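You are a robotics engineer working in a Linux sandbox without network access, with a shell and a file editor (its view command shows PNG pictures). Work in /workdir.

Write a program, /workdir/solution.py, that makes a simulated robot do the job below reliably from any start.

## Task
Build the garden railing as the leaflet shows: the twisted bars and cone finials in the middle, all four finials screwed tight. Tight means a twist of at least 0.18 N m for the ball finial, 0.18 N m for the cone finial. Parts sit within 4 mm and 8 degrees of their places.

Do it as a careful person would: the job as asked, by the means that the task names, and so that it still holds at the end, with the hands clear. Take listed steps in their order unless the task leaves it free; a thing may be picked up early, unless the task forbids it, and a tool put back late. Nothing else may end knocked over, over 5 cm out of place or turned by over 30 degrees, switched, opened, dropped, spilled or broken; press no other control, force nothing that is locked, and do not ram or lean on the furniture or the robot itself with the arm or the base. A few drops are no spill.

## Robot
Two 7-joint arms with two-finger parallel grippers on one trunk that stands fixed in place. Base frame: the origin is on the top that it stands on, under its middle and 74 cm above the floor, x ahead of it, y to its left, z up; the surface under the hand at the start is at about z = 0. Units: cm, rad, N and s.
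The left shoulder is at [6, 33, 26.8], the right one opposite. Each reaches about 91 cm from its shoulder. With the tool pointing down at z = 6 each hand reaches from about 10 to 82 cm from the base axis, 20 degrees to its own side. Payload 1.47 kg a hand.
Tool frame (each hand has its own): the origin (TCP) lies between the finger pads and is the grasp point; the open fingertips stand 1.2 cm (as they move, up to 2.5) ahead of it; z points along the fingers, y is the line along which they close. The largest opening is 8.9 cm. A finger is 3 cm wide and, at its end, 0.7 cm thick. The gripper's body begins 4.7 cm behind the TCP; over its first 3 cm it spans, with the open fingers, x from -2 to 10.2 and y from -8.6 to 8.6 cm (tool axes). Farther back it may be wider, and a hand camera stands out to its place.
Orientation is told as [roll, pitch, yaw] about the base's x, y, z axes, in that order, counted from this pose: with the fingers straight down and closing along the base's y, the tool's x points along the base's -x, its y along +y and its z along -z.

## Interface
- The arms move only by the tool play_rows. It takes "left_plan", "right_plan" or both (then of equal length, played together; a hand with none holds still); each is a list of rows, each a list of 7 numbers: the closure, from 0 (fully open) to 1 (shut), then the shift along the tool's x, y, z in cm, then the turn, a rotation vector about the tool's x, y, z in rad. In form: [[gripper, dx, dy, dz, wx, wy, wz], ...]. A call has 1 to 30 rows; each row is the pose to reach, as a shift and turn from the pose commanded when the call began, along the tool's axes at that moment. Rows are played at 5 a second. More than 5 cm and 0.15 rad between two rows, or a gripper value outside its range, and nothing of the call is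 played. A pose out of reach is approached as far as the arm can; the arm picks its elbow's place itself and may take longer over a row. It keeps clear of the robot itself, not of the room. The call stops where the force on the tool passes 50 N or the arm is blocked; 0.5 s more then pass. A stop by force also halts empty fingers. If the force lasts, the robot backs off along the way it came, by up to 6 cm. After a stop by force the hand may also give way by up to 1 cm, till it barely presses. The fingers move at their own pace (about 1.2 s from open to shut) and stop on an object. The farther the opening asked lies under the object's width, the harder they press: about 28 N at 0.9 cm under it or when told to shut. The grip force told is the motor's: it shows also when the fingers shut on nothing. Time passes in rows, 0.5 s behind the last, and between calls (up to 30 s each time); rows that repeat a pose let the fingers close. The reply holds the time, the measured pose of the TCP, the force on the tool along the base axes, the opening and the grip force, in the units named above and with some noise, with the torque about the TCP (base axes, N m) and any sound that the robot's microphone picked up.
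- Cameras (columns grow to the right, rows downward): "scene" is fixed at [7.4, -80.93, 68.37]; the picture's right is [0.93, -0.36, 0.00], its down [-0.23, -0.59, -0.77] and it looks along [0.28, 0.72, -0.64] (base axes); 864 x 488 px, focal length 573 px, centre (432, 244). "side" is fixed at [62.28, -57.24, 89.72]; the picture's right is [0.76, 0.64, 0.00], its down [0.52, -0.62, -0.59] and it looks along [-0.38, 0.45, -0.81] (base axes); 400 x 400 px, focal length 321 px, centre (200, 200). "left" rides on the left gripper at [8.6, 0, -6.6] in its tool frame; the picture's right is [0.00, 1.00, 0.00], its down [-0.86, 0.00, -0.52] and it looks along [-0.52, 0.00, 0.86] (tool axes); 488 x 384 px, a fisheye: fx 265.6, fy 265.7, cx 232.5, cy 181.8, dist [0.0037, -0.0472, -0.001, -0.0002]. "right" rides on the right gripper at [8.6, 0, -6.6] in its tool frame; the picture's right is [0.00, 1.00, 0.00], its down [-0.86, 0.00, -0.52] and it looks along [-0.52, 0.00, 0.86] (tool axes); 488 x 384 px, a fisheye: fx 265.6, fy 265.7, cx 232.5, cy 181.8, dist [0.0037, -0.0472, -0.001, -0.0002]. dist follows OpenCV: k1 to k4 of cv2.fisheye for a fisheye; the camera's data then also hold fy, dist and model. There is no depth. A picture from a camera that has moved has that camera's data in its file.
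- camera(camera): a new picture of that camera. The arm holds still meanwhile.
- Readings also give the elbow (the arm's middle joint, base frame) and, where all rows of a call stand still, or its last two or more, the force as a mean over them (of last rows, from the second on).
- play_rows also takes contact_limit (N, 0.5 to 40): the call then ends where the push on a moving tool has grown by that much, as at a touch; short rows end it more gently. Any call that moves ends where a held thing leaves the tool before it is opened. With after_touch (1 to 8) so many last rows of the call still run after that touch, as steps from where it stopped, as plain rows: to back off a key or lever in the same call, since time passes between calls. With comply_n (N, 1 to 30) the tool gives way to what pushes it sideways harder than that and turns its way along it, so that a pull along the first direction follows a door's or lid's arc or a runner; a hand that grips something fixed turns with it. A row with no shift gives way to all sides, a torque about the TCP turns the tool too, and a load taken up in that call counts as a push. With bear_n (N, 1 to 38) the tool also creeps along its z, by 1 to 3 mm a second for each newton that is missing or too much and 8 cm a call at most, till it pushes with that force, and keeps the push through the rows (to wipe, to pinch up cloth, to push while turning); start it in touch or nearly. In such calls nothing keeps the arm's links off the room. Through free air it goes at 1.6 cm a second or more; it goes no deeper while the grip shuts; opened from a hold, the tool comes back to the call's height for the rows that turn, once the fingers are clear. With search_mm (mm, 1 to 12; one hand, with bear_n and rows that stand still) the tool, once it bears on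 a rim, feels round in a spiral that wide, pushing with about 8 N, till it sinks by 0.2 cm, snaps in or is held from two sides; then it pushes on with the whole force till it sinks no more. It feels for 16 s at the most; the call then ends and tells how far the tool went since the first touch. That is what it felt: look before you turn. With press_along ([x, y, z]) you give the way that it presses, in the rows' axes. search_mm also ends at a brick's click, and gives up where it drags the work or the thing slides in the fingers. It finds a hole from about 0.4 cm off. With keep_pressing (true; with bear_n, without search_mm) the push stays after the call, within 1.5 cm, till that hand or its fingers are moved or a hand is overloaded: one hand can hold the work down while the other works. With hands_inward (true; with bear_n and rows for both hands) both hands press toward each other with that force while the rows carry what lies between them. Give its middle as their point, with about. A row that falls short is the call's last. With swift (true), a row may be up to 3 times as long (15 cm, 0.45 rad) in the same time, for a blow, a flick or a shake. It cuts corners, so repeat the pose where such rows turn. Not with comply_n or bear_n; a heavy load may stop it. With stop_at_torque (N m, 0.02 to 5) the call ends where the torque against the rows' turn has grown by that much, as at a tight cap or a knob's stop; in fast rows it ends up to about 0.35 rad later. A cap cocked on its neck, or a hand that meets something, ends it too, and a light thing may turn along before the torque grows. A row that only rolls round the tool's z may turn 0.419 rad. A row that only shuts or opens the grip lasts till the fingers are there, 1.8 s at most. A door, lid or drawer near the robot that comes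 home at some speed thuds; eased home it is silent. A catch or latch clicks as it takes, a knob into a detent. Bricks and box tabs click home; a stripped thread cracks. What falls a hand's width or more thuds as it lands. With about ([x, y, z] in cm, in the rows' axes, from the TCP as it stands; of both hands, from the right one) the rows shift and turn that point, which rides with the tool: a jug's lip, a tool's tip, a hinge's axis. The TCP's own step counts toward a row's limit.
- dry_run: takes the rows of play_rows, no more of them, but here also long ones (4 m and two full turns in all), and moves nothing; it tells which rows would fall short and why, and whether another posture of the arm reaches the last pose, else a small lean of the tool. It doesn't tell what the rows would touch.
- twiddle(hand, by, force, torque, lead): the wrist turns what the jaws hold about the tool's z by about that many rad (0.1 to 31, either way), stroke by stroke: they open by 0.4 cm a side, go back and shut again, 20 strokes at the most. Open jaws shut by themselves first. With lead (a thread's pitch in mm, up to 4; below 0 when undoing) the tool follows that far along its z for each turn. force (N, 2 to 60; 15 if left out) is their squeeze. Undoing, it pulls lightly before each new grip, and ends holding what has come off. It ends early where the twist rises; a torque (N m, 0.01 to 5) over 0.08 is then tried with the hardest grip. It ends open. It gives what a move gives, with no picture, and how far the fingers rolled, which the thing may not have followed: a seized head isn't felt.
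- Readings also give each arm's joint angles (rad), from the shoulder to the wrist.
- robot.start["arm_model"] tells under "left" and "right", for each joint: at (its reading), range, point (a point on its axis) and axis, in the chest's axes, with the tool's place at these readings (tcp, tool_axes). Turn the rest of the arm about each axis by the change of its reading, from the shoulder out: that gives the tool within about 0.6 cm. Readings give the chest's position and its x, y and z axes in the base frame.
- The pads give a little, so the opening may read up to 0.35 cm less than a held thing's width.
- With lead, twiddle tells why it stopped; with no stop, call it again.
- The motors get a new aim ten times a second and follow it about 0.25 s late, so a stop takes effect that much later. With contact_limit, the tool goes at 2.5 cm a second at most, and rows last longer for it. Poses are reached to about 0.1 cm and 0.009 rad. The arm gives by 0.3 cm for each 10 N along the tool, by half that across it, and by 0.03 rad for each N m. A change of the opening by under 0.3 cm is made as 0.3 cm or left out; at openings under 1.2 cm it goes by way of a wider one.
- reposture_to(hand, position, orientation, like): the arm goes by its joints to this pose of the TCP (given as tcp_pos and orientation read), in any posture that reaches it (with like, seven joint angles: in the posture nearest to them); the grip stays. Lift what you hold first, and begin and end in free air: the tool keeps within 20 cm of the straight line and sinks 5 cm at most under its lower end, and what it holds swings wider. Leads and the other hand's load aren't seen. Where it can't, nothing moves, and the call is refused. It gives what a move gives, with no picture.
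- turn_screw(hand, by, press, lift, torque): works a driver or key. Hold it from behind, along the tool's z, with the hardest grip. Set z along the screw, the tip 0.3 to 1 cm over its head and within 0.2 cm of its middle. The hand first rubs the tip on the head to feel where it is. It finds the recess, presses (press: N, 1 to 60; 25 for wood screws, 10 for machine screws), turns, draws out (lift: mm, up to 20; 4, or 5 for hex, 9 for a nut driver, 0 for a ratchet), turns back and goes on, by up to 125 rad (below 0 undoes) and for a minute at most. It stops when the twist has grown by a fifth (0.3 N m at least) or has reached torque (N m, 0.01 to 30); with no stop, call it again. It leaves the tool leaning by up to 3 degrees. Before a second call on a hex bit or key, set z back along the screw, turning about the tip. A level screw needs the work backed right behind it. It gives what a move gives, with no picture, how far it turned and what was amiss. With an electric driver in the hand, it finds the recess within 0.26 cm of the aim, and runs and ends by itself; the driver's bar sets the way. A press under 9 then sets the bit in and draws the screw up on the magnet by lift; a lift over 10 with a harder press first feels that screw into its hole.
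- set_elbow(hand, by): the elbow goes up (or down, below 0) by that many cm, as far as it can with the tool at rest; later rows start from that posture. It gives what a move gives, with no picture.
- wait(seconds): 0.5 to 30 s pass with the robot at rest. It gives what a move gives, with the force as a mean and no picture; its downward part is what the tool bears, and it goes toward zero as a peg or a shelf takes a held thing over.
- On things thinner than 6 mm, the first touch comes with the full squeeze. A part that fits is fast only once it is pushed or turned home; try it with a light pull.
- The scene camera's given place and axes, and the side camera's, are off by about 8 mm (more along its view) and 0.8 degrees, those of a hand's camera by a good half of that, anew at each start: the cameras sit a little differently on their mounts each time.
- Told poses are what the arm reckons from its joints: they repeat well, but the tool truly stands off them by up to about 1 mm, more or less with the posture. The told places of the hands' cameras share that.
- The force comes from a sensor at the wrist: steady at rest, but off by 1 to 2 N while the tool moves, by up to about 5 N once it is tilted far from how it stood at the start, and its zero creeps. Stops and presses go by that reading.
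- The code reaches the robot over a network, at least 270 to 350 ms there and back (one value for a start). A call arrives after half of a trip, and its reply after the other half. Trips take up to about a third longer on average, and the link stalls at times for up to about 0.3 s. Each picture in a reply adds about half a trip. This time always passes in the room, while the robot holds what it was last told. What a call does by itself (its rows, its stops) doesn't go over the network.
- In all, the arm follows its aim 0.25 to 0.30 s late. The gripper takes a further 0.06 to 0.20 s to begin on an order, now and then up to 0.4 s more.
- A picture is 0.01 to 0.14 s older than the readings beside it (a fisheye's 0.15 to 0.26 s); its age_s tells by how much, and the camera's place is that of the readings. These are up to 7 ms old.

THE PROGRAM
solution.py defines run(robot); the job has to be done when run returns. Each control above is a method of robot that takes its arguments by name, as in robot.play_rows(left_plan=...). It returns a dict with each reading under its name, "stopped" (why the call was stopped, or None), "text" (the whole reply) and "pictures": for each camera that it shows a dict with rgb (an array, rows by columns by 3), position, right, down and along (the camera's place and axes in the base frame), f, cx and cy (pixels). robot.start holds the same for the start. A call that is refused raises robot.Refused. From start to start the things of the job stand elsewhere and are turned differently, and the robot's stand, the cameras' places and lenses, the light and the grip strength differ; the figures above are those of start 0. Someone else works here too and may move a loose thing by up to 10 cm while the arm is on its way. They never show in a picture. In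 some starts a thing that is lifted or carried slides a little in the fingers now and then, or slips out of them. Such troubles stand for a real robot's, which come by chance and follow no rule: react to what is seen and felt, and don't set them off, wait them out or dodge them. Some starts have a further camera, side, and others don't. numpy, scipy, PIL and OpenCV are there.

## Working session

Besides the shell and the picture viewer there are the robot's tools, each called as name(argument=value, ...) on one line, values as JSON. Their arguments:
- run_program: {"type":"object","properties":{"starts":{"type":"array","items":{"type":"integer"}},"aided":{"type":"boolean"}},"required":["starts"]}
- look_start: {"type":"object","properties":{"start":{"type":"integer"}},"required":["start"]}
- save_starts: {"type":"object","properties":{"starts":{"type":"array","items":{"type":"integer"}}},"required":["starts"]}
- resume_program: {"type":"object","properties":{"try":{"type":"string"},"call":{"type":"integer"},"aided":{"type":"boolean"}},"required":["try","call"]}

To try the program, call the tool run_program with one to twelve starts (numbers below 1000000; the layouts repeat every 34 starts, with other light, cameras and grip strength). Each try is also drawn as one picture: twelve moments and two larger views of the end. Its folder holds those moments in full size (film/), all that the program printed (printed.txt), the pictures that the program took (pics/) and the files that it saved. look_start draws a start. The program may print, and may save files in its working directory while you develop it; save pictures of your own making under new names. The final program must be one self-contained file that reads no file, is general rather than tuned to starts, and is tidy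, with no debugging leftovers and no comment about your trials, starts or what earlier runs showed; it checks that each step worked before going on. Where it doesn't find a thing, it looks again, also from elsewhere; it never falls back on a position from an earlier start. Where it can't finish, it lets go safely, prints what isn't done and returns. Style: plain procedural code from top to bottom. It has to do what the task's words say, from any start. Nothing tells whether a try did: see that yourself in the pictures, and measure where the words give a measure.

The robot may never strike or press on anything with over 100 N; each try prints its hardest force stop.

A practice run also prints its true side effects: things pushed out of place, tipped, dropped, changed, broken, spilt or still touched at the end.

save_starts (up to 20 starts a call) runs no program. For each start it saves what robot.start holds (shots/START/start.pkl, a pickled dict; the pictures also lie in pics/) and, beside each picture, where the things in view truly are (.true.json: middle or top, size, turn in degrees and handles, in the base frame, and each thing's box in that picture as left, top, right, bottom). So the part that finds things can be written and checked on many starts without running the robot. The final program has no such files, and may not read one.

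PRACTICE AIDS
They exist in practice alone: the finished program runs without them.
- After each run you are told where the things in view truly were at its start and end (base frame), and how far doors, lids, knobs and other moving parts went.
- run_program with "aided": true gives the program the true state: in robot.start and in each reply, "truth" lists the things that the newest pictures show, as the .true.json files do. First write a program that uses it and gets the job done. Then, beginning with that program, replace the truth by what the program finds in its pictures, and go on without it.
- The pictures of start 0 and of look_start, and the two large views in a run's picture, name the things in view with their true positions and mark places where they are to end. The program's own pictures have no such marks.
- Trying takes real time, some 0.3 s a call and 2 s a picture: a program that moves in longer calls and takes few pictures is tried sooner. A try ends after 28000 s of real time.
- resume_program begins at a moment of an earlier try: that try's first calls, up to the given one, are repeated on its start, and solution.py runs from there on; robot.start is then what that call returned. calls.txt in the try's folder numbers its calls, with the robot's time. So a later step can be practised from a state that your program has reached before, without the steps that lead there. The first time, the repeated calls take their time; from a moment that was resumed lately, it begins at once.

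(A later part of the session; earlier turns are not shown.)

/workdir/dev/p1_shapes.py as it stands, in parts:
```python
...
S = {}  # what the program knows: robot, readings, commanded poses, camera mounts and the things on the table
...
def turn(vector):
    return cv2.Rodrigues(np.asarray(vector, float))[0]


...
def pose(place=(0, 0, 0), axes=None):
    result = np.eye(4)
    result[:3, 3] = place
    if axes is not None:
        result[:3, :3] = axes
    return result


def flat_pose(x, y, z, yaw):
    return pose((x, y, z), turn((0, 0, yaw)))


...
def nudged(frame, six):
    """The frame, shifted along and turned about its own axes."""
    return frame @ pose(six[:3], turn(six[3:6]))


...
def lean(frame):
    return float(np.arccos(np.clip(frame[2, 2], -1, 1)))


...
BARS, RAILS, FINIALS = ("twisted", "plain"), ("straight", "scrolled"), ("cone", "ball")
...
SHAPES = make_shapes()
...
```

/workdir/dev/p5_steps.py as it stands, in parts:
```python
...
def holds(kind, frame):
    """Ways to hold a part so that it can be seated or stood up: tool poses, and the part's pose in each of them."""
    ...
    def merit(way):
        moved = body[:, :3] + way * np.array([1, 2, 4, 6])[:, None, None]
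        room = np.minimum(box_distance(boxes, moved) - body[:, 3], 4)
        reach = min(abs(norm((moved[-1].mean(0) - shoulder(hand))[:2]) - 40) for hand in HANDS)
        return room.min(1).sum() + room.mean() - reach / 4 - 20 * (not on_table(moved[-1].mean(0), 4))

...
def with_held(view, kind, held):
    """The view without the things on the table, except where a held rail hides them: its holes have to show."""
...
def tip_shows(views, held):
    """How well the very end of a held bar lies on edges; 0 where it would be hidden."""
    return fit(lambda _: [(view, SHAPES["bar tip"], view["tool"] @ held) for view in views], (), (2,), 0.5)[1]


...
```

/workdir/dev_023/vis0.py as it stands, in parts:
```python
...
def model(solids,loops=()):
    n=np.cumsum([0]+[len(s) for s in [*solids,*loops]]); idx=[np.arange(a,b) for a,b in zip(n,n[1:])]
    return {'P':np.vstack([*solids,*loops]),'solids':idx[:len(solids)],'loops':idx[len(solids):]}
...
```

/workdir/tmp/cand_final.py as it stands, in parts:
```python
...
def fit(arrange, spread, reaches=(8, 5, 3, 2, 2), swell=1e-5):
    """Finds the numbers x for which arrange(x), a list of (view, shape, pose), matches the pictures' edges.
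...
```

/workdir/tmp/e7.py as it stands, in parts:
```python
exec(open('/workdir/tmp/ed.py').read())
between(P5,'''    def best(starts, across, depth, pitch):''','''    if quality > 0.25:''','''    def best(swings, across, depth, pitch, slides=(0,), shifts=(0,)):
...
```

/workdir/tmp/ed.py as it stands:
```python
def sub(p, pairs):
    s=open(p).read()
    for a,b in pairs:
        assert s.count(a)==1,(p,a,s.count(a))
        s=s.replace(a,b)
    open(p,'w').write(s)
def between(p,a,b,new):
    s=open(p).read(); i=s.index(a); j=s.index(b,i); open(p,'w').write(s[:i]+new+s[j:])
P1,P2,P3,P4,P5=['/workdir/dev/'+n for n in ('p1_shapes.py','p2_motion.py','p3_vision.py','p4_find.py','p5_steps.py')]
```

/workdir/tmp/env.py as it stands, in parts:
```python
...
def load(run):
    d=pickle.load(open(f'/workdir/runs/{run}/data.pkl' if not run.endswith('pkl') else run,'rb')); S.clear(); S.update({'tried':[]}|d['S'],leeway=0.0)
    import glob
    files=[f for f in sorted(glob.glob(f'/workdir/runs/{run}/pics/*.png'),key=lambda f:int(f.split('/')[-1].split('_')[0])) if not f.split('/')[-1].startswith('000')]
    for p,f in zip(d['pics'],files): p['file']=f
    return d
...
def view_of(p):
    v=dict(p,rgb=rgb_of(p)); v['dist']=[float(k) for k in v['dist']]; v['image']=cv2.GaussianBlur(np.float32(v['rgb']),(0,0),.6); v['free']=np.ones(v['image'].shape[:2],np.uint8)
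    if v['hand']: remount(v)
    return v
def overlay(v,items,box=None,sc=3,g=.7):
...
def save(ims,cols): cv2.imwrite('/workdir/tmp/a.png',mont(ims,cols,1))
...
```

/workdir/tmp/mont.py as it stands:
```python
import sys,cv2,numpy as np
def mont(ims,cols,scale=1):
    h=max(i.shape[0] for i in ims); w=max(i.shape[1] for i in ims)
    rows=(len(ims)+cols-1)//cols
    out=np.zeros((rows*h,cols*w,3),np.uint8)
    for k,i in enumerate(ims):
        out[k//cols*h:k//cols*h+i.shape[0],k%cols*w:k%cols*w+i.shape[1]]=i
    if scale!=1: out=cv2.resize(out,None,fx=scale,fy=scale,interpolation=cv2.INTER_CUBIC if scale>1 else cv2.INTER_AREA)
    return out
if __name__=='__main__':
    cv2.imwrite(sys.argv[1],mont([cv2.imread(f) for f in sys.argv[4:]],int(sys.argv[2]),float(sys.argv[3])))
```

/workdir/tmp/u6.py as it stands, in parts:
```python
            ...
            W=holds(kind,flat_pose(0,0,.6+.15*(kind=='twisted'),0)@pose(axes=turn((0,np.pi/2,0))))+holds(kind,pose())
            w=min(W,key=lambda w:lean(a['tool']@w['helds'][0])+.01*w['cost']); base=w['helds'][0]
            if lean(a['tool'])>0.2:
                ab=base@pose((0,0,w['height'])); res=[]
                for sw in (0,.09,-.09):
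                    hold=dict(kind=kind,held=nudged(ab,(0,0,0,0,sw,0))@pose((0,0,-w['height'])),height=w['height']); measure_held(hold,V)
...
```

View /workdir/tmp/a.png

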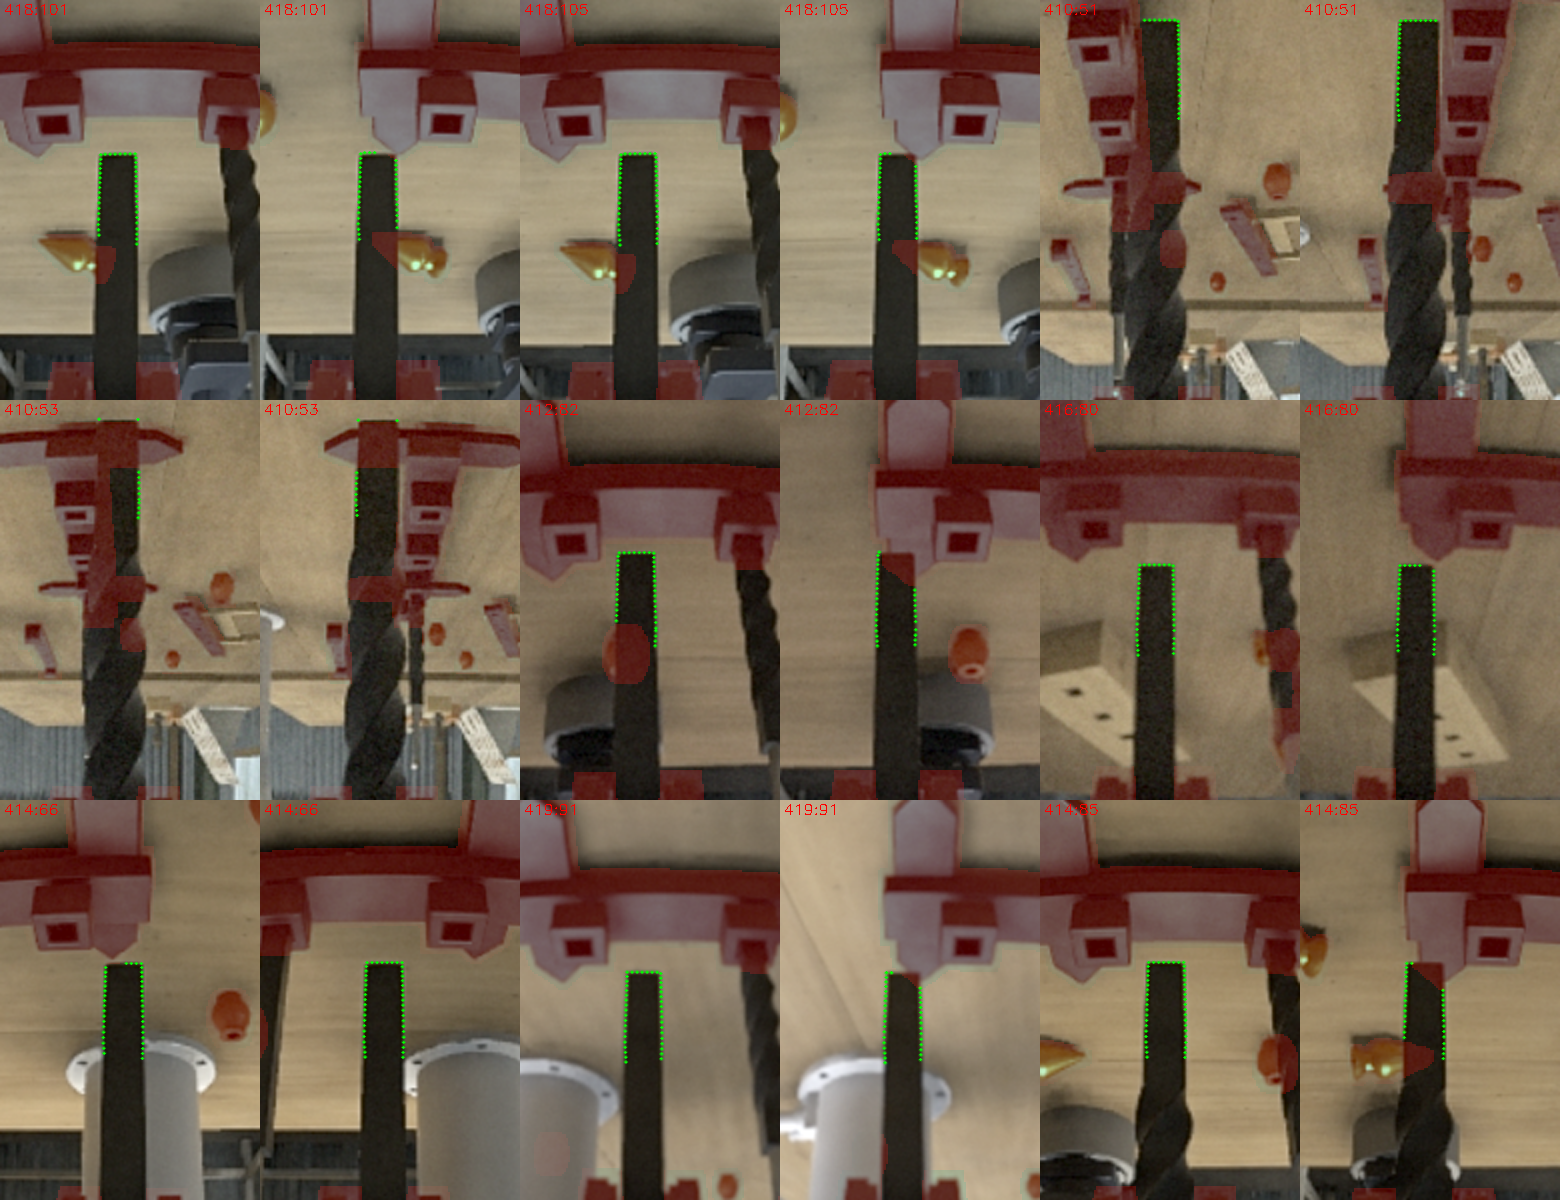

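```bash
cd /workdir; python3 - <<'EOF'
exec(open('tmp/ed.py').read())
sub('tmp/u6.py',[('''            w=min(W,key=lambda w:lean(a['tool']@w['helds'][0])+.01*w['cost']); base=w['helds'][0]
''','''            def merit(w):
                h=dict(kind=kind,held=w['helds'][0],height=w['height'])
                return fit(lambda _:[(with_held(v,kind,h['held']),SHAPES['bar end'],v['tool']@nudged(h['held'],(_[0],_[1],0,0,0,0))) for v in V],(.1,.1),(3,2),.5)[1]+tip_shows(V,h['held'])
            W=[w for w in W if w['open']>3 and lean(a['tool']@w['helds'][0])<.2]
            if not W: i+=2; continue
            w=max(W,key=merit); base=w['helds'][0]
'''),("for sw in (0,.09,-.09):","for sw in (0,.09,-.09,.2):")])
EOF
(python3 tmp/u6.py 'runs/025*/data.pkl' old > tmp/o1.txt &  python3 tmp/u6.py 'runs/025*/data.pkl' new > tmp/o2.txt; wait); cat tmp/o1.txt; echo; cat tmp/o2.txt
```

```text
025_start410 45 twisted 3.13 [-0.005, -0.004, -0.006, 0.036] 0.66 BAD
025_start410 51 twisted 2.28 [0.074, 0.079, 0.074, 0.107] 0.79 BAD
025_start410 53 twisted 2.2 [-0.009, 0.0, -0.007, 0.029] 0.54 BAD
025_start411 52 twisted 2.58 [-0.022, -0.021, -0.024, 0.039] 0.84 BAD
025_start411 54 twisted 2.59 [-0.022, -0.023, -0.025, 0.045] 0.84 BAD
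025_start412 55 twisted 2.58 [-0.015, -0.016, -0.018, 0.038] 0.84 BAD
025_start412 82 plain 2.57 [0.022, 0.063, 0.017, 0.101] 0.95 BAD
025_start413 74 plain 3.14 [-0.0, 0.003, -0.001, 0.068] 0.73 BAD
025_start414 47 twisted 2.58 [-0.003, -0.002, -0.006, 0.043] 0.86 BAD
025_start415 66 plain 3.14 [-0.006, -0.005, -0.009, 0.042] 0.73 BAD
025_start415 68 plain 3.13 [0.0, -0.0, -0.003, 0.052] 0.66 BAD
025_start416 51 twisted 2.59 [-0.022, -0.02, -0.005, 0.059] 0.9 BAD
025_start416 53 twisted 2.59 [-0.023, 0.041, -0.025, 0.06] 0.89 BAD
025_start416 68 plain 3.14 [-0.007, -0.008, -0.008, 0.057] 0.74 BAD
025_start417 66 twisted 2.57 [-0.008, -0.007, -0.011, 0.041] 0.67 BAD
025_start417 68 twisted 2.58 [-0.009, -0.008, -0.012, 0.048] 0.67 BAD
025_start417 91 plain 2.42 [-0.009, -0.008, -0.014, 0.088] 0.84 BAD
025_start418 68 twisted 2.57 [0.003, 0.004, 0.001, 0.034] 0.84 BAD
025_start418 87 plain 3.14 [-0.0, 0.001, -0.003, 0.044] 0.66 BAD
025_start418 97 plain 2.57 [-0.01, -0.012, -0.016, 0.097] 0.9 BAD
025_start418 99 plain 2.58 [-0.007, 0.072, 0.049, 0.128] 0.91 BAD
025_start418 103 plain 2.58 [-0.008, 0.071, -0.013, 0.115] 0.83 BAD
025_start418 105 plain 2.53 [-0.008, -0.007, -0.01, 0.122] 0.76 BAD
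025_start418 107 plain 2.59 [0.074, 0.086, -0.011, 0.137] 0.84 BAD
025_start419 62 twisted 2.59 [-0.026, -0.027, -0.028, 0.029] 0.85 BAD
025_start419 64 twisted 2.6 [-0.026, -0.026, -0.028, 0.029] 0.84 BAD
025_start419 91 plain 2.57 [-0.052, -0.048, -0.056, -0.047] 0.96 
025_start419 93 plain 2.62 [-0.047, -0.044, -0.052, -0.043] 0.94 
26 80

025_start410 51 twisted 2.28 [0.074, 0.079, -0.013, 0.081] 0.9 BAD
025_start410 53 twisted 2.2 [-0.023, 0.0, -0.049, 0.029] 0.61 BAD
025_start411 52 twisted 2.58 [-0.022, -0.021, -0.024, 0.017] 1.01 BAD
025_start411 54 twisted 2.59 [-0.024, -0.023, -0.025, 0.019] 1.0 BAD
025_start412 55 twisted 2.58 [-0.015, -0.016, -0.018, 0.038] 0.98 BAD
025_start412 82 plain 2.57 [0.019, 0.052, 0.017, 0.101] 1.13 BAD
025_start413 74 plain 3.14 [-0.0, 0.003, -0.001, 0.068] 0.82 BAD
025_start414 47 twisted 2.58 [-0.004, -0.002, -0.006, 0.043] 1.01 BAD
025_start415 66 plain 3.14 [-0.006, -0.005, -0.009, 0.042] 0.85 BAD
025_start416 51 twisted 2.59 [-0.022, -0.02, -0.022, 0.059] 1.01 BAD
025_start416 53 twisted 2.59 [-0.023, -0.022, -0.025, 0.06] 1.03 BAD
025_start416 68 plain 3.14 [-0.007, -0.008, -0.008, 0.057] 0.84 BAD
025_start418 68 twisted 2.57 [0.003, 0.004, 0.001, 0.034] 1.0 BAD
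025_start418 97 plain 2.57 [-0.01, -0.012, -0.016, 0.097] 1.04 BAD
025_start418 99 plain 2.58 [-0.007, -0.006, -0.01, 0.128] 1.04 BAD
025_start418 103 plain 2.58 [-0.008, -0.01, -0.013, 0.115] 0.92 BAD
025_start418 105 plain 2.53 [-0.008, -0.007, -0.01, 0.122] 0.81 BAD
025_start418 107 plain 2.59 [-0.011, -0.01, -0.011, 0.085] 0.93 BAD
025_start419 62 twisted 2.59 [-0.026, -0.027, -0.028, 0.029] 0.98 BAD
025_start419 64 twisted 2.6 [-0.026, -0.026, -0.028, 0.029] 0.98 BAD
025_start419 91 plain 2.57 [-0.052, -0.048, -0.056, -0.047] 1.16 
025_start419 93 plain 2.62 [-0.047, -0.044, -0.052, -0.043] 1.14 
20 80
```

```bash
cd /workdir; cat > tmp/u8.py <<'EOF'
exec(open('/workdir/tmp/env.py').read())
import time
ims=[]
run,i=sys.argv[1].split(':'); i=int(i); d=load(run); P=d['pics']
S['things']=[t for t in S['things'] if t['pose'] is not None and t['kind'] not in BARS]
kind=P[i]['label'][4:]; V=[view_of(P[i]),view_of(P[i+1])]
w=holds(kind,flat_pose(0,0,.6+.15*(kind=='twisted'),0)@pose(axes=turn((0,np.pi/2,0))))[0]; base=w['helds'][0]
views=[with_held(v,kind,base) for v in V]
about,back=base@pose((0,0,w['height'])),pose((0,0,-w['height'])); model=SHAPES['bar end']
for swung in np.arange(-.1,.26,.05):
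    start=nudged(about,(0,0,0,0,swung,0)); t=time.time()
    x,q=fit(lambda x:[(v,model,v['tool']@nudged(start,x)@back) for v in views],(.1,.1,1e-4,.01,.05,1e-4),swell=model['swell'])
    held=nudged(start,x)@back
    print(round(swung,2),x.round(3),round(q,2),round(tip_shows(views,held),2),round(time.time()-t,2))
    for v in views:
        im=overlay(v,[(SHAPES['bar tip'],v['tool']@held)],(190,60,270,150),2); 
        m=cv2.resize(v['free'][60:150,190:270],None,fx=2,fy=2,interpolation=0); im[m==0,2]=140; ims.append(im)
save(ims[::2]+ims[1::2],8)
EOF
python3 tmp/u8.py 025_start418:97
```

```text
-0.1 [-0.04  -0.013  0.    -0.002  0.084  0.   ] 0.99 0.92 0.02
-0.05 [-0.019 -0.009  0.    -0.002  0.037  0.   ] 0.95 0.96 0.01
0.0 [-0.002 -0.009  0.    -0.002 -0.01   0.   ] 0.96 0.92 0.01
0.05 [-0.005 -0.014  0.     0.     0.007  0.   ] 0.92 0.69 0.01
0.1 [ 0.011 -0.007  0.    -0.001 -0.023  0.   ] 0.92 0.64 0.01
0.15 [ 0.026 -0.006  0.    -0.    -0.053  0.   ] 0.91 0.73 0.01
0.2 [ 0.036 -0.005  0.    -0.    -0.073 -0.   ] 0.82 0.44 0.01
0.25 [ 0.04  -0.001 -0.     0.    -0.077 -0.   ] 0.76 0.0 0.01
```

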